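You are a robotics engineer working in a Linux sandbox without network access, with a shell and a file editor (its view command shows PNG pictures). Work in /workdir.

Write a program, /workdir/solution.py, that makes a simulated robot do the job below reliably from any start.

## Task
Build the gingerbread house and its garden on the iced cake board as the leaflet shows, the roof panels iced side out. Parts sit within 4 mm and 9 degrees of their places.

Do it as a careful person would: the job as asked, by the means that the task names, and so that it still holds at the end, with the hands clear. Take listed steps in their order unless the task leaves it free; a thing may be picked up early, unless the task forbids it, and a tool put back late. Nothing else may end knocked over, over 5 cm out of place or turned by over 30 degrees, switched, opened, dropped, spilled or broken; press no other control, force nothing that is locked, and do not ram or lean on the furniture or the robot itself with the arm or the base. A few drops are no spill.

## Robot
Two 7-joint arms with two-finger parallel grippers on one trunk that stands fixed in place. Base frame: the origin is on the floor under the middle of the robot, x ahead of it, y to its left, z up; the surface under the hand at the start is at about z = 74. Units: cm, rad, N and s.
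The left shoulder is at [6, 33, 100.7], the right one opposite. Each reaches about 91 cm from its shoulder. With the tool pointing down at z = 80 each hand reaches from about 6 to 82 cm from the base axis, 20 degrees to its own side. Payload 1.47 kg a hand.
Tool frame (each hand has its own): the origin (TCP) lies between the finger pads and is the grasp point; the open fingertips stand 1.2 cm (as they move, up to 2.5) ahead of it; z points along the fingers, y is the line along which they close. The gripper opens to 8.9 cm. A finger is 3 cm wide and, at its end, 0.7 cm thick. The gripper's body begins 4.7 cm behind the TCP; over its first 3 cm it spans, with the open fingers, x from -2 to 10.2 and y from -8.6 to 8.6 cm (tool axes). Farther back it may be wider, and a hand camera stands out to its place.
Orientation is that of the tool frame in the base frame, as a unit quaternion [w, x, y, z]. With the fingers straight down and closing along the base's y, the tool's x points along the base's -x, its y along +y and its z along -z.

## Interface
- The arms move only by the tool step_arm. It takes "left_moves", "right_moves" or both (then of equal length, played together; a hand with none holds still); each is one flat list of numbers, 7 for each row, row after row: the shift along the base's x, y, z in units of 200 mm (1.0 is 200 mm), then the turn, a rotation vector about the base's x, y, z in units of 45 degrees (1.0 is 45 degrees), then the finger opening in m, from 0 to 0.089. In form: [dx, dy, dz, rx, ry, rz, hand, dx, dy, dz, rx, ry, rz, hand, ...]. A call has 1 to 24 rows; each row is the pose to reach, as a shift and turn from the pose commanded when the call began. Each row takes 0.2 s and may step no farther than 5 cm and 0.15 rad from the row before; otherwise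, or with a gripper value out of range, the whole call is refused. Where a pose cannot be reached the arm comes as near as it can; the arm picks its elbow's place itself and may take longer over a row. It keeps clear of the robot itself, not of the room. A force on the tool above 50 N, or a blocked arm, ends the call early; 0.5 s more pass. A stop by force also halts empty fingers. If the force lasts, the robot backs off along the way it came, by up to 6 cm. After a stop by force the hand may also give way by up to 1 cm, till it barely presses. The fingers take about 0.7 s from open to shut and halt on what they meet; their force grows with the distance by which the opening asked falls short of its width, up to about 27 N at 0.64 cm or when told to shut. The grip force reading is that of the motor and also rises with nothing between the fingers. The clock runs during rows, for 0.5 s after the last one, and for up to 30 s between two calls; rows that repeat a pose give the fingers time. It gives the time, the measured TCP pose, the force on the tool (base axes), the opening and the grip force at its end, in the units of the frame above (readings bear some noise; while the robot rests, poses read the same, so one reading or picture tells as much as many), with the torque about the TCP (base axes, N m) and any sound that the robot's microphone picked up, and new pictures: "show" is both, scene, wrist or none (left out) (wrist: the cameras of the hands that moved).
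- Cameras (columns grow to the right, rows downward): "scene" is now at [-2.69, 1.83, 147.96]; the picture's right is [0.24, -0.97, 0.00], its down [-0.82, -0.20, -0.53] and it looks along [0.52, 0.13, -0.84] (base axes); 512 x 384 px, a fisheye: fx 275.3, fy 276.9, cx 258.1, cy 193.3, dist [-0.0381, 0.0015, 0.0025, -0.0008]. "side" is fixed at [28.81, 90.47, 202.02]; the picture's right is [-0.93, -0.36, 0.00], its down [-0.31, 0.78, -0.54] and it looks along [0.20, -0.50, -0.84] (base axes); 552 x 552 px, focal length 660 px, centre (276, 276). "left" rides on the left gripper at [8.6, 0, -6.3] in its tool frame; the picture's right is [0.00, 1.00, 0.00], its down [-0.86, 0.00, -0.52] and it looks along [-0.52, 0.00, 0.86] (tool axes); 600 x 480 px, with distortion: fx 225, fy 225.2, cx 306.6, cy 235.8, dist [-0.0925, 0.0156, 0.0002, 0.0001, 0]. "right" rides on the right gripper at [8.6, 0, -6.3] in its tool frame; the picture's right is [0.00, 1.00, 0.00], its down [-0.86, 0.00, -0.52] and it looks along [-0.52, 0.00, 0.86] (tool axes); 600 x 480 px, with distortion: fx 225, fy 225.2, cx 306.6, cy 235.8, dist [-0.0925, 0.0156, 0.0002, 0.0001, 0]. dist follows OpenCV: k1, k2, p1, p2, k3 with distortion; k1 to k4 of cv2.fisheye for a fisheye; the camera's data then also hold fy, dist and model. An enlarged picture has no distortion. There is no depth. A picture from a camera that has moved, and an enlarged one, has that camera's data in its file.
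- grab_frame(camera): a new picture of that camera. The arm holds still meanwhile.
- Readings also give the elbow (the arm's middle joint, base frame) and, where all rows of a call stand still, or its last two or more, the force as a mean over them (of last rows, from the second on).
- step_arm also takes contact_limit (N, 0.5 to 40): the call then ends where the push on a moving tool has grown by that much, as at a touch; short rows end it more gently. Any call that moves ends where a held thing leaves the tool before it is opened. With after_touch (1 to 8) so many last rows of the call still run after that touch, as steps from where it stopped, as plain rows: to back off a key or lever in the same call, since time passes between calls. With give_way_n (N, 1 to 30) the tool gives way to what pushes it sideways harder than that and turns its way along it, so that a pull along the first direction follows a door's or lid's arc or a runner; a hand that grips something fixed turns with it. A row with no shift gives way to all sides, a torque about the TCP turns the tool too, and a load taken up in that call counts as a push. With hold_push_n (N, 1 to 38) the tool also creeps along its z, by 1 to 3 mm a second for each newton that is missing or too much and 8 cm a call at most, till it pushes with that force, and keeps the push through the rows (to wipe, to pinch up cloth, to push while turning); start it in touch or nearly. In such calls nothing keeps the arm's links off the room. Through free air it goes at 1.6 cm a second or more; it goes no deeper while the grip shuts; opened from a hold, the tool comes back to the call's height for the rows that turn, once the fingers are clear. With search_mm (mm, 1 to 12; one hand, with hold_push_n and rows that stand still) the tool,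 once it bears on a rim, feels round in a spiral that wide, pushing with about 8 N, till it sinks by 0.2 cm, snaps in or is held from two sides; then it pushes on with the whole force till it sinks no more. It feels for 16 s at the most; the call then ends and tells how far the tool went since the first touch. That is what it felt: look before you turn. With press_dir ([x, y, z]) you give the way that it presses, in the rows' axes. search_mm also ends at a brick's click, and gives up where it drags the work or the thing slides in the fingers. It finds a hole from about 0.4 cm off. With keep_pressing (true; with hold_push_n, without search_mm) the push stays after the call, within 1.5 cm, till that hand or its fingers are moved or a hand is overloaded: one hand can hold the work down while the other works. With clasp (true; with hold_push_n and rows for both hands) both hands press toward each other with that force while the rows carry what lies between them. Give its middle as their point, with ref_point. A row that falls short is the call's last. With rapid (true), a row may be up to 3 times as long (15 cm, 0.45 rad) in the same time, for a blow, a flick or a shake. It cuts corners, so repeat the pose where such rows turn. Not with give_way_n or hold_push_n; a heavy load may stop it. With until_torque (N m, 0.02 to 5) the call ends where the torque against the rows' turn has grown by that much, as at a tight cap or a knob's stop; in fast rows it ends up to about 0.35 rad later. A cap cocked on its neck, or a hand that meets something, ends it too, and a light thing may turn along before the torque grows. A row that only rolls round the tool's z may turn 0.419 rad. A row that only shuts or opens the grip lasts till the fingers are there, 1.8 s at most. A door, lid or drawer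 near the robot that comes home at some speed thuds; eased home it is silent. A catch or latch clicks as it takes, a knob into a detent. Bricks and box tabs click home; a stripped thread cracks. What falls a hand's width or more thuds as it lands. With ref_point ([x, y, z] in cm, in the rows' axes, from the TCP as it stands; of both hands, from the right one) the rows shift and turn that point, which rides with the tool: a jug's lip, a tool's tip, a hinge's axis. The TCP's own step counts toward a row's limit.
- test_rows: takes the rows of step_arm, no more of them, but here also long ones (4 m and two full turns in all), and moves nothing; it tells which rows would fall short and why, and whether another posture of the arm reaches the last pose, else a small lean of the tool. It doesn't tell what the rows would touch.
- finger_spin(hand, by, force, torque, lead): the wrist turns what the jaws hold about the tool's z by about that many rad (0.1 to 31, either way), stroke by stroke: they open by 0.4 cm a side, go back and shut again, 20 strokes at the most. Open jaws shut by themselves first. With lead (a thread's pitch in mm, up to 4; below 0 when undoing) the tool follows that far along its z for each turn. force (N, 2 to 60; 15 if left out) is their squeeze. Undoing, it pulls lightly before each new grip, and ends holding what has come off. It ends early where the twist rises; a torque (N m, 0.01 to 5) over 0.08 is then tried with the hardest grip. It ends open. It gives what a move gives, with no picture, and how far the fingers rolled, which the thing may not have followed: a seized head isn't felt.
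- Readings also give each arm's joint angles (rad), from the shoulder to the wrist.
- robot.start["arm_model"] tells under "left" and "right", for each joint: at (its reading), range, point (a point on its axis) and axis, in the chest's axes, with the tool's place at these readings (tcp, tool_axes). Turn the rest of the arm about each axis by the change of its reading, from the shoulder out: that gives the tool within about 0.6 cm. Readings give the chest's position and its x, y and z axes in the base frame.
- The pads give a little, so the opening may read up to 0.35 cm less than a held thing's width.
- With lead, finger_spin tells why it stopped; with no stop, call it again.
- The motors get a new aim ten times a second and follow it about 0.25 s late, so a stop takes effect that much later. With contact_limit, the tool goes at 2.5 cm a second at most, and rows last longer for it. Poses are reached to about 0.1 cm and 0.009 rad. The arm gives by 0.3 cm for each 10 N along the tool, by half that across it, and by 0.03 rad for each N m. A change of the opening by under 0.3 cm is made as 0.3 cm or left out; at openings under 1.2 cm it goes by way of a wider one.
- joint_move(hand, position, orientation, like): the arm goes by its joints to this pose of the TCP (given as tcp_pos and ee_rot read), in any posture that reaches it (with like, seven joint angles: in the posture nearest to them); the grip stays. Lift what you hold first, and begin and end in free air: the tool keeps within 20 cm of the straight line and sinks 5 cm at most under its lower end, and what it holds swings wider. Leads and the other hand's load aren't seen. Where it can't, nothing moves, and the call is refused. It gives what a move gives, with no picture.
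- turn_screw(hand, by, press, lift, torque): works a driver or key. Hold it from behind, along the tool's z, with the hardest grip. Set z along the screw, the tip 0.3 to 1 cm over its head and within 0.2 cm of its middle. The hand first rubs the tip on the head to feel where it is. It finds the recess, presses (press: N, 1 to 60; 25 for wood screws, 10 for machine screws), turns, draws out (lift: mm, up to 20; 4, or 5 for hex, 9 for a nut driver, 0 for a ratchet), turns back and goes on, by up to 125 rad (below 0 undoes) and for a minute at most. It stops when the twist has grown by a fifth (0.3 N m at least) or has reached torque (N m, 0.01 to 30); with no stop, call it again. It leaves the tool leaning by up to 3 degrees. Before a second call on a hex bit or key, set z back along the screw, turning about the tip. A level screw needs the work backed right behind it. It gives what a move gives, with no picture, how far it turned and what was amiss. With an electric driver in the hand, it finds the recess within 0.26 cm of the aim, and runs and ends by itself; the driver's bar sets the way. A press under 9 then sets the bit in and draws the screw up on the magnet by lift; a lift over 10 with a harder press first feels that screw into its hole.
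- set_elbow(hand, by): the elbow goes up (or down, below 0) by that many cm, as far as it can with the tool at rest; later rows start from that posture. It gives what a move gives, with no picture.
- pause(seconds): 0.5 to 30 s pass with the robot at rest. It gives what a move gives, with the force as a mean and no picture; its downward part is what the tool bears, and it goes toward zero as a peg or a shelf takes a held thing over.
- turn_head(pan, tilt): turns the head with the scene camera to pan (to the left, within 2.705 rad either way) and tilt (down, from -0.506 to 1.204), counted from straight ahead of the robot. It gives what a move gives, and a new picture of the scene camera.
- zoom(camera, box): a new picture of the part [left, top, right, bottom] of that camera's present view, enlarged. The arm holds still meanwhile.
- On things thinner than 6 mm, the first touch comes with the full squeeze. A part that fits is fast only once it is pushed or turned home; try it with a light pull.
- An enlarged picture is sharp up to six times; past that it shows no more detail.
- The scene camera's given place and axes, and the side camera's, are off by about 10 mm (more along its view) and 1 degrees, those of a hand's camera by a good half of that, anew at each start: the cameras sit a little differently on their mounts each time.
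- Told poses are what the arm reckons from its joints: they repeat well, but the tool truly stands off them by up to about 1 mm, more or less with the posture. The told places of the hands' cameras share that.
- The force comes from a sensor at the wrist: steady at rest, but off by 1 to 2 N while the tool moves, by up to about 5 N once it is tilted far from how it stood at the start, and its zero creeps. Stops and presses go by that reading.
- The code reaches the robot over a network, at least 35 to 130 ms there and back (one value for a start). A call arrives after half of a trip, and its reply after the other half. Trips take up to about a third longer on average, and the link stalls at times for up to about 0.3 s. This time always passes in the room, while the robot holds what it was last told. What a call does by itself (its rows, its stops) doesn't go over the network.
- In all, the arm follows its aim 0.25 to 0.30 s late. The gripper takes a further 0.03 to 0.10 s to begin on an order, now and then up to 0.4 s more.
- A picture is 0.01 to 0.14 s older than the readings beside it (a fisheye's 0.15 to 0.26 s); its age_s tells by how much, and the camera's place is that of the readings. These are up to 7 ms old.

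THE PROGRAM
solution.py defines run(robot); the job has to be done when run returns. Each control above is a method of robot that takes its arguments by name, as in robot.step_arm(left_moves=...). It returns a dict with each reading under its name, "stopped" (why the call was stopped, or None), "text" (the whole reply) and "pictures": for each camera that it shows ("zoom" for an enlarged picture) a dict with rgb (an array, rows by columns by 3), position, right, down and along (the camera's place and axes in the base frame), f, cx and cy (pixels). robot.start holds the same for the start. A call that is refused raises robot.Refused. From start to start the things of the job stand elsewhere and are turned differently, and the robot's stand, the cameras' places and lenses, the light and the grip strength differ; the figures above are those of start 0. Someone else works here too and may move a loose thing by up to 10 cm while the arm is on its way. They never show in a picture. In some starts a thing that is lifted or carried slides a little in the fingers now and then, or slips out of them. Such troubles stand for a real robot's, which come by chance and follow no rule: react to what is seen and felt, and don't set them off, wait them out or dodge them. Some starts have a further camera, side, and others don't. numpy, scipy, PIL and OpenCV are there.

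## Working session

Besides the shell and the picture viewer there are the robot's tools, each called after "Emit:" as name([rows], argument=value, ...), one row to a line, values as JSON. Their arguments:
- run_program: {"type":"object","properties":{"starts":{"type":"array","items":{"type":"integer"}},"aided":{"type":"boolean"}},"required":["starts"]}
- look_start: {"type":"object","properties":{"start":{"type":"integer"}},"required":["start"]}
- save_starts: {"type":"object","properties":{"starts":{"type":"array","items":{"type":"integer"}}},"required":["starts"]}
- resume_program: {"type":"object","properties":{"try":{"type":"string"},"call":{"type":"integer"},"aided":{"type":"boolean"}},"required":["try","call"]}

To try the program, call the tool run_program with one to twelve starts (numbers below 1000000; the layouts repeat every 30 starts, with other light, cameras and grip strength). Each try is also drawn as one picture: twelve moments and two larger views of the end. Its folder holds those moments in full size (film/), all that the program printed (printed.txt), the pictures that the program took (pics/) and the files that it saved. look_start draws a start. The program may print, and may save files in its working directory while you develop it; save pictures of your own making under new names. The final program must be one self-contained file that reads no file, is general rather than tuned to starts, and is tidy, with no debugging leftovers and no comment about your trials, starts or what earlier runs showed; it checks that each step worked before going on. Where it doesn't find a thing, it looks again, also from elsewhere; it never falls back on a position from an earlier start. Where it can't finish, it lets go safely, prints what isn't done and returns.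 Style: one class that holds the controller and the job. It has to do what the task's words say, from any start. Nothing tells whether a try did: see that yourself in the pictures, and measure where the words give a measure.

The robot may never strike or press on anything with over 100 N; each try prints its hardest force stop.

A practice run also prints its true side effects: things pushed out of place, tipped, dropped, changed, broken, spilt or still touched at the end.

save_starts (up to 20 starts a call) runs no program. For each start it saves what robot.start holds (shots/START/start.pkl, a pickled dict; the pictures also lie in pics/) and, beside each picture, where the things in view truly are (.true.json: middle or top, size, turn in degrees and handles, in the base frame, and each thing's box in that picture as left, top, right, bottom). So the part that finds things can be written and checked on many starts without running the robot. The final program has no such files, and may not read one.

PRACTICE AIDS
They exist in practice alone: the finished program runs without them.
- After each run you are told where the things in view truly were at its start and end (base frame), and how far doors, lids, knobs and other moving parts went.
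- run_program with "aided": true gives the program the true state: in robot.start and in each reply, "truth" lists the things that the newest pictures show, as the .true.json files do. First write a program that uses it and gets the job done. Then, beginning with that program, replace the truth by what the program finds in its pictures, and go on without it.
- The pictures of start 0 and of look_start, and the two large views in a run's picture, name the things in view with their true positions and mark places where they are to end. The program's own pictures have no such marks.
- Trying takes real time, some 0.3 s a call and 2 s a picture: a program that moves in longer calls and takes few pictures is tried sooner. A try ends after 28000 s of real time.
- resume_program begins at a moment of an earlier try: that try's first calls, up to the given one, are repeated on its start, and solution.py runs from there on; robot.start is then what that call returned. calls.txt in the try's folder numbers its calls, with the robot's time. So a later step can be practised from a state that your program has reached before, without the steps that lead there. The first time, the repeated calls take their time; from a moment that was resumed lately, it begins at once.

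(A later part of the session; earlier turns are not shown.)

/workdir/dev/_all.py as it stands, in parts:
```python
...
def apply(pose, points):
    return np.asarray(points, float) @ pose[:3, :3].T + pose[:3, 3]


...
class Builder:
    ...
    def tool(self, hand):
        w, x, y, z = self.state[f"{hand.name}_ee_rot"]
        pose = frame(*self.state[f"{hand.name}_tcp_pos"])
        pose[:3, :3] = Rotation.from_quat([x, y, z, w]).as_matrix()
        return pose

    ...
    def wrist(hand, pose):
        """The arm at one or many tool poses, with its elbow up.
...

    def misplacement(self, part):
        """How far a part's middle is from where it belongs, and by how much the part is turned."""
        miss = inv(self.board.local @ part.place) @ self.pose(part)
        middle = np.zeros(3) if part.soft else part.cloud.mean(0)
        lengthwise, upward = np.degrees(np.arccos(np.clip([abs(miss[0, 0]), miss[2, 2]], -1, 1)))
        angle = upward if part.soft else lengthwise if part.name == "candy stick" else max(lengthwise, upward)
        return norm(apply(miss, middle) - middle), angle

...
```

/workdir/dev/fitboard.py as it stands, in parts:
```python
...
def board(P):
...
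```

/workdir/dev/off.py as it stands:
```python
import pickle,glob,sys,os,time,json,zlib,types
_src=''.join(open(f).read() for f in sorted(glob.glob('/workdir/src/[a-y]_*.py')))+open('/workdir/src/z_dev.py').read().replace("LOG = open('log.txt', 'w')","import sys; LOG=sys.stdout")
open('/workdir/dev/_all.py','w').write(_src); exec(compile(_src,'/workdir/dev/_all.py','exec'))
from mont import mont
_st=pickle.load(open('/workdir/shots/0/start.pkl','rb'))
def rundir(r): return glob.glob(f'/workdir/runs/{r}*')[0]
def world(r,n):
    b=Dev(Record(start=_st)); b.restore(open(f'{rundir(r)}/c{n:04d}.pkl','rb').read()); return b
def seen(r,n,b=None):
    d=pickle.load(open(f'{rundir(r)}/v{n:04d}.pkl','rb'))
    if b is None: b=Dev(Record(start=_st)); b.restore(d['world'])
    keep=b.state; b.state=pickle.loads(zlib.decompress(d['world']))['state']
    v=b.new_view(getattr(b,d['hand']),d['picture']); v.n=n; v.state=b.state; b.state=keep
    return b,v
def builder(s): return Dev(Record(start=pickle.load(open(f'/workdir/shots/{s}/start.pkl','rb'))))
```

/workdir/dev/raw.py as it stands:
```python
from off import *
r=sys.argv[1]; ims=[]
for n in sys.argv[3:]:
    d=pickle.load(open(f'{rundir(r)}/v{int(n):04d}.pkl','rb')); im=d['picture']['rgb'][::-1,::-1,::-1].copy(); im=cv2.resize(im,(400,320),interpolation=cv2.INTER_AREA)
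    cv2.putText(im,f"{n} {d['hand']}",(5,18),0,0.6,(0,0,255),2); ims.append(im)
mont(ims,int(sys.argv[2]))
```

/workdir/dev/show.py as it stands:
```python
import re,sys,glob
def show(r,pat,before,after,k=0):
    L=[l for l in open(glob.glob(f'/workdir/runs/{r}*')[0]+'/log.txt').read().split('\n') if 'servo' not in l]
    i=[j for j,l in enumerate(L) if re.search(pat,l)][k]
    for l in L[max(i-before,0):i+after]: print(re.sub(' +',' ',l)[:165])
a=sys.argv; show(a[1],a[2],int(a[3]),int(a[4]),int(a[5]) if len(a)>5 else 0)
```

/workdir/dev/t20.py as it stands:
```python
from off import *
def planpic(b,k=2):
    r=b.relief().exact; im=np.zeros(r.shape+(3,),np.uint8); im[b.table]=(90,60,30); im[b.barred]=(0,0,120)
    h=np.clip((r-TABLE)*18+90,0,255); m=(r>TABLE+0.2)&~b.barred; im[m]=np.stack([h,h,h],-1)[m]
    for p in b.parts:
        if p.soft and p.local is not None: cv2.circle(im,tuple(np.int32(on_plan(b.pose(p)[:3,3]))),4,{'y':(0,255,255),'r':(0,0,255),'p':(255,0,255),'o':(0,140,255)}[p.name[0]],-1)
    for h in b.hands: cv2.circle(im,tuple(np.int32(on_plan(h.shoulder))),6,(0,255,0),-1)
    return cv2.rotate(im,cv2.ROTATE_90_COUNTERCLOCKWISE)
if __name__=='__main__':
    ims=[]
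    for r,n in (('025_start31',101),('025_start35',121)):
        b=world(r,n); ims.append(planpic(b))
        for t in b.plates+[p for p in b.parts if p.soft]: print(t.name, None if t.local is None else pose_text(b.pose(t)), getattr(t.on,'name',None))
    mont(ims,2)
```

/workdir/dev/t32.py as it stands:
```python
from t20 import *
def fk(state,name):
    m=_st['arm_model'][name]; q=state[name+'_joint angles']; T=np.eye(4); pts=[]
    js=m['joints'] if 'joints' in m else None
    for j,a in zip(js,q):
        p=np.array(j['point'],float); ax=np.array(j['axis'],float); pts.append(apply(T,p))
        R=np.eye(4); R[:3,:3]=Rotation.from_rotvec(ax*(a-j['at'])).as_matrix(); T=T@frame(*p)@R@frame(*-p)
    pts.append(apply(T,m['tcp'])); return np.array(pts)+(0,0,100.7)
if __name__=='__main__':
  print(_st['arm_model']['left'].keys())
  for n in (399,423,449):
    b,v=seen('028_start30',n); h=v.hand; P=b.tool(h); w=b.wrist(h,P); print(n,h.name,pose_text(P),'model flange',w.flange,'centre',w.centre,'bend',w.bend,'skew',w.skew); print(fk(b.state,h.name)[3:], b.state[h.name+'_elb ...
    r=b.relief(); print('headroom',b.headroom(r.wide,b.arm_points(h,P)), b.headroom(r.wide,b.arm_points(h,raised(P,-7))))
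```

View /workdir/pics/m.png

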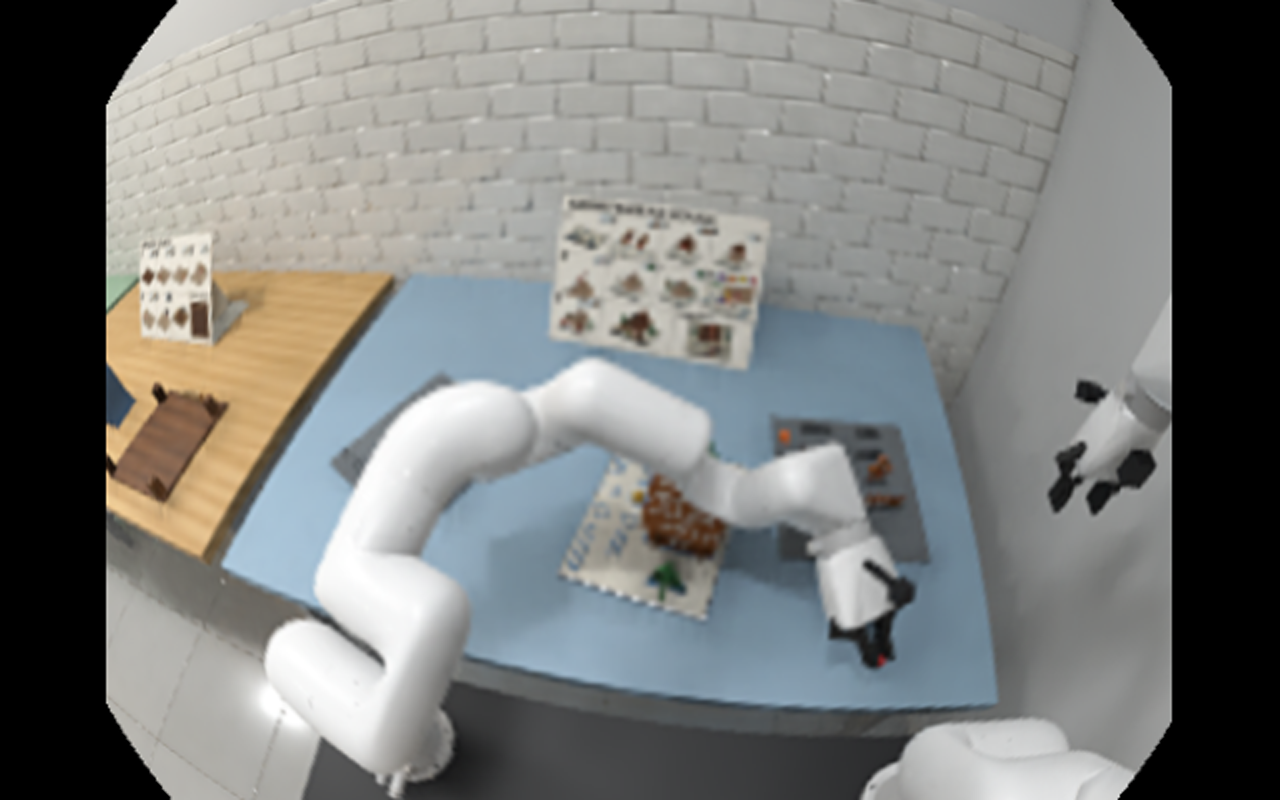

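```bash
cd /workdir/dev; sed -i 's/^def fk/_st=pickle.load(open("\/workdir\/shots\/0\/start.pkl","rb"))\ndef fk/' t32.py; python t32.py
```

```text
dict_keys(['at', 'range', 'point', 'axis', 'slides', 'tcp', 'tool_axes'])
399 left [68.67  2.7  83.74] ypr [ -30.09   -5.98 -179.7 ] model flange [ 66.38   3.88 108.31] centre [ 59.57   7.16 107.51] bend 57.09066959974399 skew 0.1523013167055057Traceback (most recent call last):
  File "/workdir/dev/t32.py", line 13, in <module>
    b,v=seen('028_start30',n); h=v.hand; P=b.tool(h); w=b.wrist(h,P); print(n,h.name,pose_text(P),'model flange',w.flange,'centre',w.centre,'bend',w.bend,'skew',w.skew); print(fk(b.state,h.name)[3:], b.state[h.name+'_elbow'], b.state[h.name+'_joint angles'])
                                                                                                                                                                                ~~^^^^^^^^^^^^^^^^
  File "/workdir/dev/t32.py", line 6, in fk
    for j,a in zip(js,q):
               ~~~^^^^^^
TypeError: 'NoneType' object is not iterable
```

```bash
cd /workdir/dev; python - <<'E'
s=open('t32.py').read()
s=s.replace("js=m['joints'] if 'joints' in m else None","js=[dict(at=a,point=p,axis=x) for a,p,x in zip(m['at'],m['point'],m['axis'])]")
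s=s.replace("print(_st['arm_model']['left'].keys())","print(_st['arm_model']['left']['point'],_st['arm_model']['left']['range'])")
open('t32.py','w').write(s)
E
python t32.py
```

```text
[[6.0, 33.0, 0.0], [6.0, 33.0, 0.0], [0.57, 48.72, 24.12], [5.35, 47.56, 25.95], [37.56, 33.63, 27.17], [37.56, 33.63, 27.17], [44.2, 29.92, 17.47]] [[-3.05433, 3.05433], [-2.02458, 2.05949], [-3.05433, 3.05433], [-0.05236, 3.15905], [-3.05433, 3.05433], [-1.65806, 3.10669], [-3.05433, 3.05433]]
399 left [68.67  2.7  83.74] ypr [ -30.09   -5.98 -179.7 ] model flange [ 66.38   3.88 108.31] centre [ 59.57   7.16 107.51] bend 57.09066959974399 skew 0.1523013167055057
[[ 29.1   22.34 116.15]
 [ 59.62   7.3  107.46]
 [ 59.62   7.3  107.46]
 [ 67.26   3.44  98.59]
 [ 68.63   2.74  83.69]] [29.1, 22.29, 116.19] [0.424, 0.848, 0.04, 1.196, -0.033, 0.995, -0.059]
headroom 16.182970175345602 10.191466731914574
423 left [ 31.22 -11.63  83.84] ypr [-148.15   11.8  -179.97] model flange [ 26.92 -14.29 108.02] centre [ 23.85  -7.34 108.23] bend 46.987963445838105 skew 11.692649111038985
[[ 18.15  22.74 125.86]
 [ 26.52  -6.77 108.77]
 [ 26.52  -6.77 108.77]
 [ 28.56 -13.27  98.5 ]
 [ 31.17 -11.64  83.84]] [18.22, 22.71, 125.9] [0.487, 0.417, 0.7, 1.995, -0.593, 0.941, -1.054]
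headroom 22.305169616995812 15.305169616995812
449 left [ 26.38 -26.71  84.32] ypr [ 44.85  29.7  179.98] model flange [ 35.05 -18.07 105.77] centre [ 31.33 -11.54 104.65] bend 39.034316873023826 skew 28.55650209299139
[[ 23.15  18.78 120.44]
 [ 30.69 -11.84 105.01]
 [ 30.69 -11.84 105.01]
 [ 31.59 -21.47  97.36]
 [ 26.33 -26.72  84.35]] [23.21, 18.8, 120.39] [0.541, 0.703, 0.693, 1.719, 0.11, 0.691, 1.773]
headroom 21.431572260455255 14.431572260455255
```

```bash
cd /workdir; for r in 32 33 35 37 38; do echo "--- $r"; grep -B12 -E "TROUBLE the (man|wall) did" runs/028_start$r/log.txt | grep -E "hover|sank|searched|TROUBLE" | sed -E 's/ +/ /g; s/yaw.*//' | cut -c1-150; done
```

```text
--- 32
 hover 0.64 26.9 true-belief [-0.08 -0.01 -0.39] 
 sank [ 0.02 0.06 -0.39 0.1 -0.24 0.05] 0.39 [0.0, 0.0, 0.3] true-belief [-0.13 -0.03 -0.39] 
 #105 stopped: stopped in row 4 (left hand): it sank and bears again, or is held from two sides; the comm
 searched [-0.13 0.18 -0.39 1.31 -0.08 -0.36] 0.39 [0.0, -0.5, -0.6] true-belief [-0.09 0.05 -0.39] 
TROUBLE the wall did not go into its place
 hover 0.6 27.0 true-belief [-0.15 0.07 -0.34] 
 sank [ 0.04 0.01 -0.38 -0.05 -0.41 -0.14] 0.38 [-0.4, 0.1, 0.3] true-belief [-0.1 0.04 -0.38] 
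 searched [-0.15 0.49 -0.41 0.46 0.35 0.18] 0.41 [3.6, -1.0, 1.8] true-belief [-0.11 0.01 -0.31] 
TROUBLE the wall did not go into its place
 hover 0.64 28.3 true-belief [ 0.03 -0.09 -0.49] 
 sank [-0.04 -0.02 -1.07 0.01 -0.11 -0.29] 1.07 [-0.1, 0.5, -0.3] true-belief [ 0.09 -0.08 -0.54] 
TROUBLE the man did not go into its place
--- 33
 hover 0.59 27.9 true-belief [ 0.03 0.03 -0.39] 
 sank [ 0.07 -0.02 -0.45 -0.21 0.06 -0.09] 0.45 [-0.1, -1.3, 0.9] true-belief [ 0.02 0.04 -0.42] 
 searched [ 0. 0.21 -0.42 0.94 -0.29 0.95] 0.41 [-0.7, -1.7, 4.7] true-belief [ 0. 0. -0.38] 
TROUBLE the man did not go into its place
--- 35
 hover 0.6 27.2 true-belief [-0.01 -0.02 -0.56] 
 sank [-0.01 -0.03 -0.62 0.07 -0.09 -0.29] 0.62 [0.6, 0.2, -0.3] true-belief [ 0.01 -0.1 -0.62] 
 searched [ 0.01 0.33 -0.6 0.57 -0.01 -0.7 ] 0.6 [6.0, 0.9, 0.9] true-belief [ 0.05 -0.11 -0.6 ] 
TROUBLE the wall did not go into its place
 hover 0.64 27.9 true-belief [-0.19 -0.13 -0.49] 
 sank [ 0.03 -0.04 -0.52 0.03 0.23 -0.1 ] 0.52 [-0.9, -0.2, 0.3] true-belief [-0.16 -0.11 -0.49] 
 searched [-0.14 -0.07 -0.52 -0.53 1.12 -0.8 ] 0.52 [2.2, -2.3, 2.9] true-belief [-0.14 -0.15 -0.49] 
TROUBLE the man did not go into its place
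 hover 0.64 27.9 true-belief [-0.15 -0.08 -0.7 ] 
 sank [ 0.02 0.01 -0.68 0.24 0.08 0.11] 0.68 [-0.9, 0.1, 0.9] true-belief [-0.17 -0.14 -0.65] 
 searched [-0.21 0.17 -0.7 0.45 1.44 0.22] 0.7 [3.2, -0.4, 1.8] true-belief [-0.21 -0.04 -0.67] 
TROUBLE the man did not go into its place
--- 37
 hover 0.65 28.2 true-belief [ 0. -0.05 -0.51] 
 sank [ 0.03 0.1 -0.48 -0.23 0.11 0.09] 0.48 [-3.7, 1.4, 1.1] true-belief [ 0.02 -0.03 -0.45] 
 #522 stopped: stopped in row 4 (right hand): it sank and bears again, or is held from two sides; the com
 searched [ 0.22 -0.09 -0.47 -0.56 -0.47 0.43] 0.47 [-0.1, 1.6, 0.9] true-belief [-0.03 -0.01 -0.44] 
TROUBLE the man did not go into its place
 hover 0.65 27.0 true-belief [-0.01 0.01 -0.58] 
 sank [ 0.04 -0.04 -0.53 -0.35 0.34 -0.27] 0.53 [-2.6, 2.0, 1.1] true-belief [-0.05 0.04 -0.5 ] 
 searched [ 0.09 -0.05 -0.51 0.93 -0.56 0.3 ] 0.51 [-1.4, 2.1, 4.5] true-belief [-0.06 -0.04 -0.48] 
TROUBLE the man did not go into its place
--- 38
 hover 0.6 26.6 true-belief [-0.05 -0.05 -0.7 ] 
 sank [ 0.08 0.01 -0.63 -0.16 0.01 0.07] 0.63 [-0.1, -0.4, -0.1] true-belief [-0.03 -0.01 -0.63] 
 searched [ 0.34 0.29 -0.65 0.6 0.53 -0.17] 0.65 [3.3, -0.5, 1.7] true-belief [ 0.03 0.02 -0.65] 
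TROUBLE the wall did not go into its place
```

```bash
cd /workdir; for r in 38 39 35 31 34; do echo "--- $r"; awk '/ back$/{f++} f==1' runs/028_start$r/log.txt | grep -A1 -E "verify" | grep -v "^--" | grep -v "^   fit" | sed -E 's/ +/ /g; s/true-belief.*//; s/verify //; s/False//' | tr '\n' ' ' | sed -E 's/misplacement/m/g; s/ +/ /g' | cut -c1-1500; echo; done
```

```text
--- 38
 wall 0.81 0.99 TRUE [-0.07 -0.12 -0. ] m 0.06 2.3 wall 0.0 1.0 True TRUE [-0.11 -0.03 -0. ] gable 0.78 0.82 TRUE [-0.18 -0.06 -0. ] m 0.27 1.5 gable 0.91 0.99 TRUE [-0.1 -0.11 -0. ] m 0.22 0.9 roof panel 0.86 0.9 TRUE [-0.09 -0.08 -0.02] m 0.24 1.7 roof panel 0.76 0.84 TRUE [-0.19 -0.09 -0.02] m 0.31 1.7 candy stick 0.73 0.75 TRUE [-0.11 -0.28 -0.06] m 0.54 0.5 tree foot 0.0 0.8 True TRUE [-0.12 -0.12 0.03] tree foot 0.84 0.87 TRUE [-0.16 -0.05 0.03] m 0.13 1.1 tree top 0.81 0.78 TRUE [-0.12 -0.12 0.03] m 0.2 0.9 tree top 0.76 0.85 TRUE [-0.16 -0.05 0.03] m 0.21 0.8 yellow gumdrop 0.96 0.95 m 0.07 1.1 red gumdrop 0.99 0.96 m 0.07 2.3 purple gumdrop 0.99 0.9 m 0.05 2.2 orange gumdrop 1.0 0.97 m 0.04 3.4 fence 0.93 0.85 TRUE [ 0.06 -0.08 -0.05] m 0.23 1.4 fence 0.93 0.89 TRUE [-0.1 -0.06 -0.05] m 0.22 2.4 man 0.93 0.9 TRUE [-0.09 -0.1 0.03] m 0.16 1.2 man 0.84 0.93 TRUE [-0.1 0.01 0.03] m 0.15 0.7 

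--- 39
 wall 0.95 0.99 TRUE [-0.07 0.01 -0. ] m 0.04 0.8 wall 0.9 1.0 True TRUE [-0.08 -0.04 -0. ] gable 0.59 0.76 TRUE [-0.12 -0.04 -0. ] m 0.16 1.2 gable 0.65 0.98 TRUE [-0.13 -0.01 -0. ] m 0.25 3.3 roof panel 0.71 0.87 TRUE [-0.06 -0.12 -0.02] m 0.21 0.8 roof panel 0.84 0.87 TRUE [-0.16 -0.12 -0.02] m 0.42 0.9 candy stick 0.65 0.65 TRUE [-0.1 -0.17 -0.06] m 0.52 0.5 tree foot 0.73 0.82 True TRUE [-0.03 0.01 0.03] tree foot 0.87 0.87 True TRUE [-0.02 -0.03 0.03] tree top 0.73 0.77 TRUE [0.06 0.02 0.03] m 0.23 1.4 tree top 0.8 0.82 TRUE [-0.13 0.06 0.03] m 0.33 2.2 yellow gumdrop 0.98 0.95 m 0.15 3.7 red gumdrop 0.89 0.96 m 0.15 3.4 purple gumdrop 0.93 0.86 m 0.07 2.8 orange gumdrop 0.86 0.97 m 0.18 5.6 fence 0.83 0.87 TRUE [-0.03 0.13 -0.05] m 0.42 0.5 fence 0.89 0.81 TRUE [-0.11 -0.13 -0.05] m 0.27 2.0 man 0.77 0.89 TRUE [-0.05 0.08 0.03] m 0.23 1.2 man 0.79 0.91 TRUE [-0.01 0.03 0.03] m 0.26 1.4 candy stick 0.77 0.61 TRUE [-0.12 -1.49 -0.06] m 0.19 0.6 orange gumdrop 1.0 1.0 m 0.12 0.7 

--- 35
 wall 0.69 1.0 True TRUE [-0.04 0.07 -0. ] wall 0.0 1.0 True TRUE [-0.02 0.01 -0. ] gable 0.44 0.58 TRUE [-0.08 0.03 -0. ] gable 0.9 1.0 TRUE [-0.07 0.02 -0. ] m 0.19 0.4 roof panel 0.83 1.0 TRUE [-0.07 -0.4 -0.02] m 0.47 1.7 roof panel 0.83 1.0 TRUE [-0.13 -0.09 -0.02] m 0.37 0.3 candy stick 0.49 0.65 TRUE [-0.07 0.18 -0.06] m 0.22 0.1 tree foot 0.56 0.7 True TRUE [ 0.01 -0.02 0.03] tree foot 0.71 0.79 True TRUE [0.06 0.03 0.03] tree top 0.79 0.67 TRUE [ 0.01 -0.02 0.03] m 0.2 0.8 tree top 0.77 0.77 TRUE [0.06 0.03 0.03] m 0.18 1.7 yellow gumdrop 0.96 0.98 m 0.09 1.8 red gumdrop 0.99 0.97 m 0.09 1.8 purple gumdrop 0.97 0.87 m 0.12 2.1 orange gumdrop 0.86 0.99 m 0.08 2.3 fence 0.96 0.92 TRUE [-0.11 -0.02 -0.05] m 0.25 1.9 fence 0.92 0.91 TRUE [-0. -0.01 -0.05] m 0.25 0.7 man 0.91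 0.95 TRUE [-0.07 -0.07 0.03] m 0.18 0.9 man 0.77 0.97 TRUE [0.01 0.05 0.03] m 0.19 0.9 

--- 31
 wall 0.84 1.0 TRUE [ 0.05 0.03 -0. ] m 0.3 0.4 wall 0.0 1.0 True TRUE [ 0.15 -0.13 -0. ] gable 0.72 0.76 TRUE [ 0.16 -0.02 -0. ] m 0.16 1.5 gable 0.88 0.99 TRUE [ 0.14 -0.06 -0. ] m 0.29 0.7 roof panel 0.75 0.8 TRUE [ 0.18 -0.11 -0.02] m 0.42 1.3 roof panel 0.79 0.89 TRUE [ 0.16 -0.16 -0.02] m 0.33 0.9 candy stick 0.67 0.64 TRUE [ 0.2 -0.28 -0.06] m 0.55 0.2 tree foot 0.72 0.8 True TRUE [0.12 0.11 0.03] tree foot 0.62 0.82 True TRUE [ 0.08 -0.21 0.03] tree top 0.76 0.77 TRUE [0.22 0.13 0.03] m 0.27 1.9 tree top 0.72 0.74 TRUE [ 0.16 -0.09 0.03] m 0.17 1.5 yellow gumdrop 0.92 0.97 m 0.13 1.1 red gumdrop 0.83 0.96 m 0.07 3.2 purple gumdrop 0.83 0.94 m 0.12 4.5 orange gumdrop 0.92 0.97 m 0.09 7.9 fence 0.92 0.88 TRUE [-0.03 0.07 -0.05] m 0.35 0.9 fence 0.85 0.88 TRUE [-0.05 -0.13 -0.05] m 0.37 1.2 man 0.9 0.91 TRUE [0.01 0.09 0.03] m 0.18 2.0 man 0.82 0.9 TRUE [ 0.02 -0.15 0.03] m 0.19 0.8 candy stick 0.62 0.56 TRUE [-0.18 1.68 -0.06] m 0.06 1.1 

--- 34
 wall 0.91 0.99 TRUE [-0.03 -0.09 -0. ] m 0.23 2.1 wall 0.92 0.99 TRUE [ 0. -0.08 -0. ] m 0.14 0.7 gable 0.8 0.94 TRUE [-0.01 -0.17 -0. ] m 0.25 1.8 gable 0.85 0.99 TRUE [-0.03 -0.09 -0. ] m 0.09 0.5 roof panel 0.81 0.89 TRUE [ 0.03 -0.3 -0.02] m 0.29 0.9 roof panel 0.77 0.93 TRUE [-0.01 -0.47 -0.02] m 0.44 0.4 candy stick 0.83 0.78 TRUE [-0.05 -0.48 -0.06] m 0.61 0.6 tree foot 0.65 0.85 True TRUE [ 0.04 -0.13 0.03] tree foot 0.77 0.79 TRUE [ 0.02 -0.14 0.03] m 0.15 2.4 tree top 0.75 0.84 TRUE [ 0.05 -0.03 0.03] m 0.08 0.7 tree top 0.82 0.84 TRUE [-0.08 -0.14 0.03] m 0.17 1.4 yellow gumdrop 0.91 0.89 m 0.1 2.7 red gumdrop 0.95 0.95 m 0.12 2.4 purple gumdrop 0.96 0.87 m 0.15 2.2 orange gumdrop 0.97 0.95 m 0.14 1.2 fence 0.96 0.92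 TRUE [-0.04 -0.03 -0.05] m 0.23 1.5 fence 0.96 0.92 TRUE [-0.08 -0.13 -0.05] m 0.16 1.4 man 0.15 0.53 TRUE [-0.07 -0.6 0.03] man 0.82 0.95 TRUE [-0.08 -0.12 0.03] m 0.21 1.4 
```

```bash
cd /workdir; for r in 30 31 32 33 34 35 36 37 38 39; do echo "--- $r"; grep -E "verify (roof|candy)|put gable| back$|hover.*tilt 3[3-6]" runs/028_start$r/log.txt | sed -E 's/ +/ /g; s/(TRUE.*) true-belief.*/\1/; s/verify //; s/False//; s/roof panel/R/; s/candy stick/S/; s/==.*gable//; s/==.*back/ |back|/; s/hover [0-9.]+ [0-9.]+ true-belief (\[.*\]).*/h\1/; s/TRUE//' | tr '\n' ' ' | sed -E 's/ +/ /g' | cut -c1-600; echo; done
```

```text
--- 30
 h[ 0.04 0.1 -0.05] R 0.56 0.86 [-0.02 -0.21 -0.02] h[ 0.11 -0.09 0.08] R 0.86 0.91 [-0.02 0.04 -0.02] S 0.86 0.78 [ 0.01 0.07 -0.06] 

--- 31
 h[0.21 0.06 0.03] R 0.45 0.81 [-0.01 -0.17 -0.02] h[ 0.15 -0.01 -0.68] R 0.37 0.91 [ 0.15 -0.08 -0.02] S 0.79 0.67 [ 0.21 -0.06 0.04] |back| R 0.75 0.8 [ 0.18 -0.11 -0.02] R 0.79 0.89 [ 0.16 -0.16 -0.02] S 0.67 0.64 [ 0.2 -0.28 -0.06] S 0.62 0.56 [-0.18 1.68 -0.06] |back| R 0.44 0.75 [ 0.12 -0.84 -0.02] R 0.7 0.88 [ 0.08 -0.79 -0.02] S 0.42 0.46 [ 0.07 1.42 -0.06] 

--- 32
 h[-0.01 0.04 -0.02] R 0.53 0.76 [-0.18 0.16 -0.02] h[-0.14 0.04 -0.02] R 0.39 0.85 [-0.09 0.15 -0.02] S 0.83 0.71 [-0.05 0.04 -0.06] |back| R 0.72 0.81 [ 0.2 0.01 -0.02] R 0.78 0.86 [ 0.2 0.01 -0.02] S 0.71 0.67 [ 0.23 -0.2 -0.06] |back| R 0.7 0.82 [ 0.2 0.01 -0.02] R 0.73 0.86 [ 0.2 0.01 -0.02] S 0.66 0.67 [ 0.23 -0.2 -0.06] 

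--- 33
 h[ 0.12 -0.1 0. ] R 0.7 0.99 [-0.02 0.1 -0.02] h[ 0.17 0.04 -0.01] R 0.67 0.88 [ 0.02 0.2 -0.02] S 0.82 0.72 [ 0.1 0.1 -0.06] |back| R 0.86 0.96 [-0.12 -0.1 -0.02] R 0.78 0.7 [-0.18 -0.1 -0.02] S 0.63 0.68 [-0.1 -0.3 -0.06] |back| R 0.86 0.96 [-0.12 -0.1 -0.02] R 0.73 0.7 [-0.18 -0.1 -0.02] S 0.58 0.68 [-0.1 -0.3 -0.06] S 0.85 0.73 [-0.1 0.4 0.04] |back| R 0.76 0.98 [-0.12 -0. -0.02] R 0.7 0.76 [-0.08 -0.1 -0.02] S 0.56 0.65 [-0.1 0.4 0.04] 

--- 34
 h[ 0.12 0.03 -0.43] h[-0.24 -0. -0.11] R 0.37 0.9 [ 0.02 -0.07 -0.02] S 0.77 0.6 [ 0.08 -0.09 -0.06] |back| R 0.81 0.89 [ 0.03 -0.3 -0.02] R 0.77 0.93 [-0.01 -0.47 -0.02] S 0.83 0.78 [-0.05 -0.48 -0.06] 

--- 35
 h[ 0.27 -0.05 -0.97] R 0.93 1.0 [-0.1 -0.3 -0.02] h[-0.02 -0.11 0.02] R 1.0 1.0 [-0.06 0.04 -0.02] S 0.85 0.66 [-0.1 0.28 0.04] |back| R 0.83 1.0 [-0.07 -0.4 -0.02] R 0.83 1.0 [-0.13 -0.09 -0.02] S 0.49 0.65 [-0.07 0.18 -0.06] 

--- 36
 h[ 0.02 -0.08 0.03] R 0.5 0.83 [ 0.06 -0.01 -0.02] h[-0.02 0.05 0.04] R 0.79 0.93 [ 0.01 0.04 -0.02] S 0.82 0.75 [ 0.08 0.12 -0.06] |back| R 0.75 0.84 [ 0.15 0.09 -0.02] R 0.89 0.92 [ 0.11 0.05 -0.02] S 0.77 0.75 [ 0.18 0.02 -0.06] 

--- 37
 h[-0.16 0.03 0. ] R 0.5 0.83 [-0.16 0.32 -0.02] h[-0.05 -0.03 0. ] R 0.78 0.95 [-0.12 -0.01 -0.02] S 0.85 0.73 [-0.04 0.1 -0.06] |back| R 0.15 0.62 [10.29 1.56 -2.52] R 0.11 0.81 [ 3.74 1.56 -2.52] S 0.06 0.02 [-6. 1.31 -5.96] h[ 0.1 0. -0.19] h[ 0.15 0.02 -0.18] h[ 0.41 0.04 -0.52] h[ 0.37 -0.01 -0.58] h[ 0.93 -0. -0.94] h[ 0.91 -0.04 -0.88] h[ 1.24 -0.02 -1.2 ] h[ 1.29 -0.02 -1.1 ] 

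--- 38
 h[ 0.03 -0.01 0.05] R 0.58 0.92 [-0.02 0.08 -0.02] h[-0.08 -0.02 -0.07] R 0.55 0.82 [-0.14 0.05 -0.02] S 0.8 0.74 [-0.06 -0.08 -0.06] |back| R 0.86 0.9 [-0.09 -0.08 -0.02] R 0.76 0.84 [-0.19 -0.09 -0.02] S 0.73 0.75 [-0.11 -0.28 -0.06] |back| R 0.84 0.94 [-0.09 -0.08 -0.02] R 0.72 0.83 [-0.19 -0.09 -0.02] S 0.8 0.72 [-0.11 -0.28 -0.06] S 0.86 0.72 [ 0.05 0.04 -0.06] |back| R 0.91 0.95 [ 0.02 -0.16 -0.02] R 0.69 0.84 [ 0.01 -0.07 -0.02] S 0.78 0.71 [ 0.05 0.04 -0.06] 

--- 39
 h[-0.02 0.06 0.02] R 0.65 0.92 [-0.04 -0.17 -0.02] h[-0. 0. 0.03] R 0.37 0.77 [-0.02 -0.14 -0.02] S 0.89 0.68 [ 0. -0.04 -0.06] |back| R 0.71 0.87 [-0.06 -0.12 -0.02] R 0.84 0.87 [-0.16 -0.12 -0.02] S 0.65 0.65 [-0.1 -0.17 -0.06] S 0.77 0.61 [-0.12 -1.49 -0.06] |back| R 0.9 0.89 [-0.04 -0.32 -0.02] R 0.58 0.8 [-0.14 -0.22 -0.02] S 0.65 0.59 [-0.12 -1.49 -0.06] |back| R 0.84 0.89 [-0.04 -0.32 -0.02] R 0.61 0.82 [-0.14 -0.22 -0.02] S 0.65 0.6 [-0.12 -1.49 -0.06] 
```

```bash
cd /workdir/dev; grep -E "^==|ferry|layout" ../runs/028_start37/log.txt | sed -E 's/ +/ /g; s/cpu=[0-9]+ real=[0-9]+//' | cut -c1-150 | awk '/put candy/{f=1} f' | head -30; ls ../runs/028_start37/v0[2-6]*.pkl | sed 's/.*v0//; s/.pkl//' | tr '\n' ' '; echo; python show.py 028_start34 'TROUBLE the board has' 9 8 1
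```

```text
== #260 t=638  put candy stick
== #280 t=681  put tree foot
== #298 t=721  put tree foot
== #320 t=770  put tree top
== #341 t=819  put tree top
== #374 t=902  put yellow gumdrop
== #402 t=969  put red gumdrop
== #434 t=1042  put purple gumdrop
== #461 t=1101  put orange gumdrop
== #483 t=1152  put fence
== #503 t=1196  put fence
== #533 t=1274  trouble
== #554 t=1339  trouble
== #568 t=1369  put man
== #589 t=1415  put man
== #621 t=1492  back
== #646 t=1589  put gable
== #678 t=1698  trouble
== #684 t=1722  trouble
== #690 t=1746  trouble
== #696 t=1768  trouble
== #702 t=1790  trouble
== #708 t=1814  trouble
== #714 t=1836  trouble
== #720 t=1858  trouble
== #729 t=1884  end
201 205 209 213 217 221 231 239 243 252 260 265 272 280 282 290 298 301 309 320 323 331 341 345 348 350 363 364 373 374 378 381 383 392 393 401 402 404 407 412 422 423 433 434 437 440 443 451 452 460 461 466 474 483 486 494 503 506 515 536 558 568 571 579 589 593 605 610 621 624 627 628 631 632 634 635 638 639 642 643 645 646 648 649 651 652 654 655 657 659 662 664 666 668 675 678 681 684 687 690 693 696 699 
 fit candy stick v[619] reach 0.3 support 0.60 moved [-0.01 -0.14 0. 0. -0. 0.31] TRUE [-0.15 -0.47 -0.06] true-belief [-1.49 -0.01 0.09] yaw -0.4 tilt 11
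 coverage 0.77 TRUE [-0.15 -0.47 -0.06] true-belief [-1.49 -0.01 0.09] yaw -0.4 tilt 11
 gripped 0 1.09 23.5
 hover 1.09 23.6 true-belief [-1.64 0.03 0.33] yaw -0.0 tilt 11
 fit board v[626] reach 0.6 support 0.65 moved [-0.04 -0.04 0.25 -0.01 -0.01 0.26] true-belief [-0. -0.06 -0.25] yaw -0.5 tilt 0
 fit board v[626] reach 2.0 support 0.65 moved [-0.04 -0.02 0.28 0.02 -0.08 0.31] true-belief [-0. -0.07 -0.28] yaw -0.5 tilt 0
 fit board v[626] reach 2.0 support 0.64 moved [ 0.41 0.13 0.28 -0. -0.08 -0.47] true-belief [-0. -0.07 -0.28] yaw -0.5 tilt 0
 fit board v[626] reach 2.0 support 0.13 moved [ 0.45 -0.19 0.24 -0.09 -0.02 -0.51] true-belief [ 0.01 9.09 -0.22] yaw -0.5 tilt 0
 fit board v[628] reach 0.6 support 0.80 moved [-0.07 -0.05 0.2 0.1 0.12 0.32] true-belief [ 0.02 -0.04 -0.2 ] yaw -0.5 tilt 0
TROUBLE the board has moved
== #628 t=1531 cpu=223 real=2431 trouble
 hover 1.09 23.3 true-belief [-1.63 0.05 0.31] yaw -0.5 tilt 11
 fit board v[630] reach 0.6 support 0.62 moved [ 0.03 0.02 0.26 0.02 0.01 -0. ] true-belief [-0. -0.06 -0.26] yaw -0.5 tilt 0
 fit board v[630] reach 2.0 support 0.62 moved [ 0.02 0.03 0.29 0.12 0.05 -0.06] true-belief [-0. -0.06 -0.29] yaw -0.5 tilt 0
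 fit board v[630] reach 2.0 support 0.12 moved [ 0.45 -0.18 0.25 -0.01 -0.03 -0.49] true-belief [ 0. 9.07 -0.25] yaw -0.5 tilt 0
 fit board v[630] reach 2.0 support 0.62 moved [ 0.41 0.12 0.29 0.12 0.05 -0.51] true-belief [-0. -0.06 -0.29] yaw -0.5 tilt 0
 fit board v[632] reach 0.6 support 0.83 moved [ 0.03 0.05 0.12 0.06 0.03 -0.03] true-belief [-0.01 -0.08 -0.12] yaw -0.5 tilt 0
```

```bash
cd /workdir/dev; python raw.py 028_start37 4 341 373 401 433 460 483 503 558 568 589 605 621
```

```text
(no output)
```

View /workdir/pics/m.png

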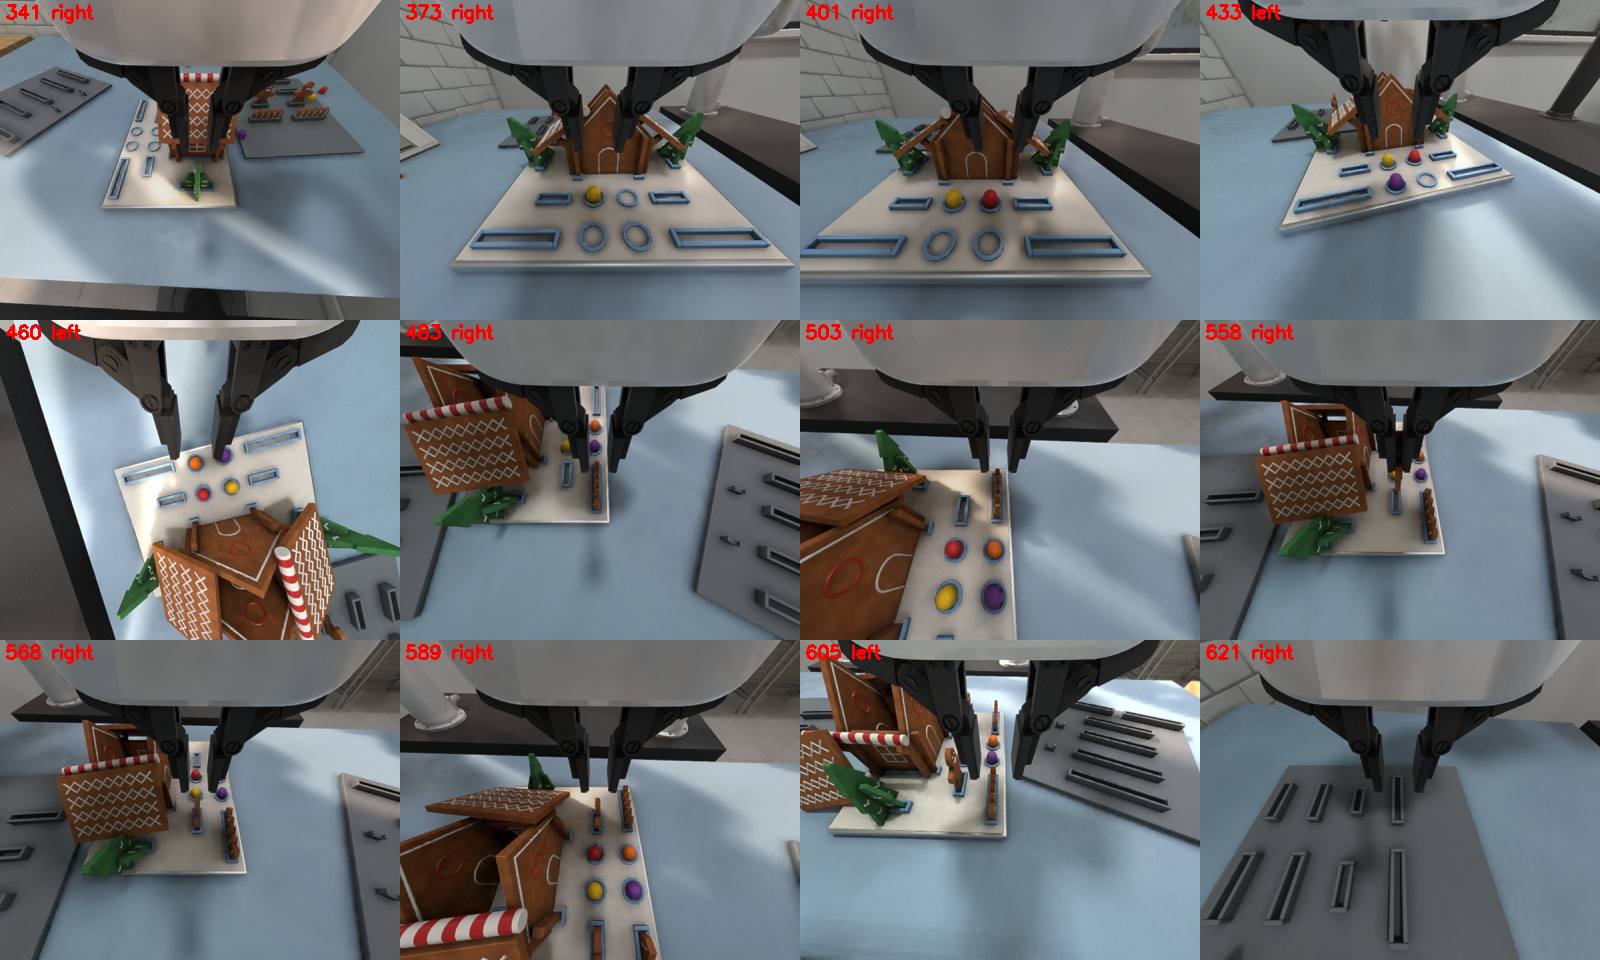

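```bash
cd /workdir/dev; cat > t33.py <<'E'
from t32 import *
for r,ns in (('028_start37',(345,348,350,363,373)),('028_start30',(464,))):
  for n in ns:
    b,v=seen(r,n); h=v.hand; P=b.tool(h); w=b.wrist(h,P); B=inv(b.board.local); J=fk(b.state,h.name)
    print(n,h.name,'tool',apply(B,P[:3,3]),'axis',B[:3,:3]@P[:3,2],'model centre',apply(B,w.centre),'true',apply(B,J[4]),'elbow',apply(B,J[3]),'skew %.0f bend %.0f'%(w.skew,w.bend),b.state[h.name+'_joint angles'])
E
python t33.py; sed -n '341,374p' ../runs/028_start37/calls.txt | cut -c1-110 | head -40; python show.py 028_start37 '#374' 22 1 | grep -v "^ fit"
```

```text
345 right tool [-16.05  41.51   8.09] axis [-0.03 -0.18 -0.98] model centre [-7.78 45.25 32.29] true [-7.79 45.3  32.26] elbow [22.51 46.3  49.99] skew 10 bend 46 [-0.325, 0.503, 0.34, 1.852, 0.024, 0.794, -2.016]
348 right tool [-14.76  37.86   9.85] axis [ 0.06 -0.66 -0.75] model centre [-9.18 52.54 30.38] true [-10.15  51.11  31.57] elbow [20.19 45.17 48.23] skew 39 bend 62 [-0.145, 0.585, -0.009, 1.703, 0.75, 1.213, 0.881]
350 right tool [-14.81  36.2   11.26] axis [ 0.09 -0.4  -0.91] model centre [-9.47 45.56 34.75] true [-9.83 44.01 35.37] elbow [21.98 41.79 50.09] skew 23 bend 59 [0.033, 0.49, -0.059, 1.737, 0.497, 1.093, 1.021]
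363 right tool [-1.75 -3.76 11.68] axis [-0.    0.41 -0.91] model centre [ 2.62 -8.12 36.78] true [ 1.63 -7.58 36.94] elbow [20.52 22.03 37.5 ] skew 14 bend 94 [0.703, 1.051, 0.602, 0.848, -0.71, 1.738, -0.443]
373 right tool [-1.25 -4.97 11.5 ] axis [-0.03  0.41 -0.91] model centre [ 3.8  -9.38 36.46] true [ 2.84 -8.93 36.73] elbow [21.09 21.08 36.89] skew 16 bend 94 [0.742, 1.073, 0.604, 0.812, -0.744, 1.749, -0.429]
464 left tool [ 2.08 -4.56 11.66] axis [ 0.    0.5  -0.87] model centre [  9.62 -17.33  32.82] true [  9.05 -14.17  34.52] elbow [ 37.17 -18.62  55.08] skew 30 bend 36 [0.272, 0.129, 0.051, 2.29, 0.75, 0.792, 1.166]
341 819.5 s zoom
342 822.7 s set_elbow
343 828.3 s step_arm
344 829.3 s step_arm
345 829.5 s zoom
346 835.3 s step_arm
347 840.5 s step_arm
348 840.7 s zoom
349 845.0 s step_arm
350 845.2 s zoom
351 847.2 s step_arm
352 850.6 s step_arm
353 851.9 s step_arm
354 853.2 s step_arm
355 854.8 s step_arm
356 860.6 s step_arm
357 866.1 s step_arm
358 868.2 s step_arm
359 870.7 s step_arm
360 873.7 s joint_move
361 880.3 s step_arm
362 884.6 s step_arm
363 884.8 s zoom
364 885.4 s zoom
365 890.2 s step_arm
366 891.7 s step_arm
367 892.9 s step_arm
368 894.2 s step_arm
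369 896.1 s step_arm
370 897.3 s step_arm
371 900.0 s step_arm
372 901.6 s step_arm
373 901.8 s zoom
374 902.5 s zoom
 hover 0.65 27.7 true-belief [-0.06 0.06 0. ] yaw -0.5 tilt 0
 sank [-0.05 0.05 0.04 0.23 0. 0.1 ] -0.04 [0.1, 0.3, 1.9] true-belief [-0.13 -0. 0.06] yaw -0.1 tilt 0
 verify tree top 1.0 0.77 True TRUE [-0.13 0.12 0.03] true-belief [ 0.2 -0.06 0.02] yaw 0.0 tilt 0
== #341 t=819 cpu=74 real=1209 put tree top
 misplacement 42.55 0.0
 plan 14.2 right [ 60.93 -25.83 75. ] ypr [-0. -0. 0.] [-0.02 0.08 3.21] ypr [-75. 24. 180.]
 coverage 1.0 
 gripped 1.6 1.67 2.5
 hover 1.67 2.7 
 #369 stopped: stopped in row 6 (right hand): the force on the tool changed by as much as was asked; the 
 sank [-0.09 0.01 -0.18 0.14 0.06 -0.37] 0.2 [-0.7, 0.5, 0.3] 
 verify yellow gumdrop 0.99 1.0 False 
 misplacement 0.12 3.0
== #374 t=902 cpu=81 real=1331 put yellow gumdrop
```

```bash
cd /workdir; for r in 30 31 32 33 34 35 36 37 38 39; do echo "$r: joint_move $(grep joint_move runs/028_start$r/calls.txt | awk '$1>2{printf "%s ",$1}') | elbow $(grep set_elbow runs/028_start$r/calls.txt | awk '{printf "%s ",$1}') | short $(grep -c 'text:.*short' runs/028_start$r/log.txt)"; done; grep -h "text:" runs/028_*/log.txt | cut -c1-160 | sed -E 's/#[0-9]+//' | sort | uniq -c | sort -rn | head; grep -h "   plan " runs/028_*/log.txt | awk '$2>6{printf "%s ",$2}'; head -5 runs/028_start37/calls.txt
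```

```text
30: joint_move 246  | elbow 10 23 27 34 37 40 48 72 99 122 205 214 229 233 242 258 277 318 361 380 429 437 446 461  | short 2
31: joint_move  | elbow 10 34 39 45 132 169 190 362 404 407 413 422 442 444 482 608 651 713 722 748 765 773 921 926 930 938 942 950 961 972 983 987  | short 0
32: joint_move  | elbow 10 20 34 37 45 231 239 273 353 371 375 384 406 455 512 620 647 651 655 659 663 667  | short 0
33: joint_move  | elbow 10 40 90 115 215 253 382 397 443 446 449 480 507 527 547 665 676 691 695 699 712 735 753  | short 0
34: joint_move  | elbow 10 21 36 39 47 84 104 113 128 151 176 181 190 200 213 217 221 225 329 337 356 415 549 616  | short 0
35: joint_move  | elbow 10 21 24 28 63 97 115 303 332 334 360 363 407 420 423 426 434 473 574 599 603 640 654 668 682 696 710 724  | short 0
36: joint_move  | elbow 10 21 36 39 47 199 207 227 321 325 357 393 437 530  | short 0
37: joint_move 360  | elbow 10 34 37 75 95 116 162 172 187 196 199 202 206 210 214 218 228 240 249 261 299 342 375 409 418 435 606 640 660  | short 0
38: joint_move  | elbow 10 20 34 37 45 80 95 128 149 248 288 398 419 463 466 479 523 615 644 708  | short 0
39: joint_move  | elbow 10 24 27 34 37 40 48 79 112 120 132 140 155 179 228 233 238 343 347 349 372 403 433 544 619 628 643 652 656 665 669 684 688 705 709 718 723 746 818 841  | short 0
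      1     text: left hand out of reach, approached as far as the arm can: row 8 (row 8: joint 1 at its end (1 is at the shoulder); short by 0.8 cm and 0.017 rad)
      1     text: left hand out of reach, approached as far as the arm can: row 2 (row 2: joint 1 at its end (1 is at the shoulder); short by 1.0 cm and 0.0 rad)
6.2 6.3 6.7 6.2 6.2 6.2 6.2 6.3 6.3 6.3 7.4 12.3 6.4 6.3 12.8 13.3 8.3 6.3 7.3 20.8 6.2 6.2 6.8 10.5 6.2 6.2 14.2 6.1 6.2 6.3 13.1 6.3 7.4 7.8 1 3.5 s joint_move
2 7.4 s joint_move
3 10.9 s step_arm
4 11.1 s zoom
5 14.2 s step_arm
```

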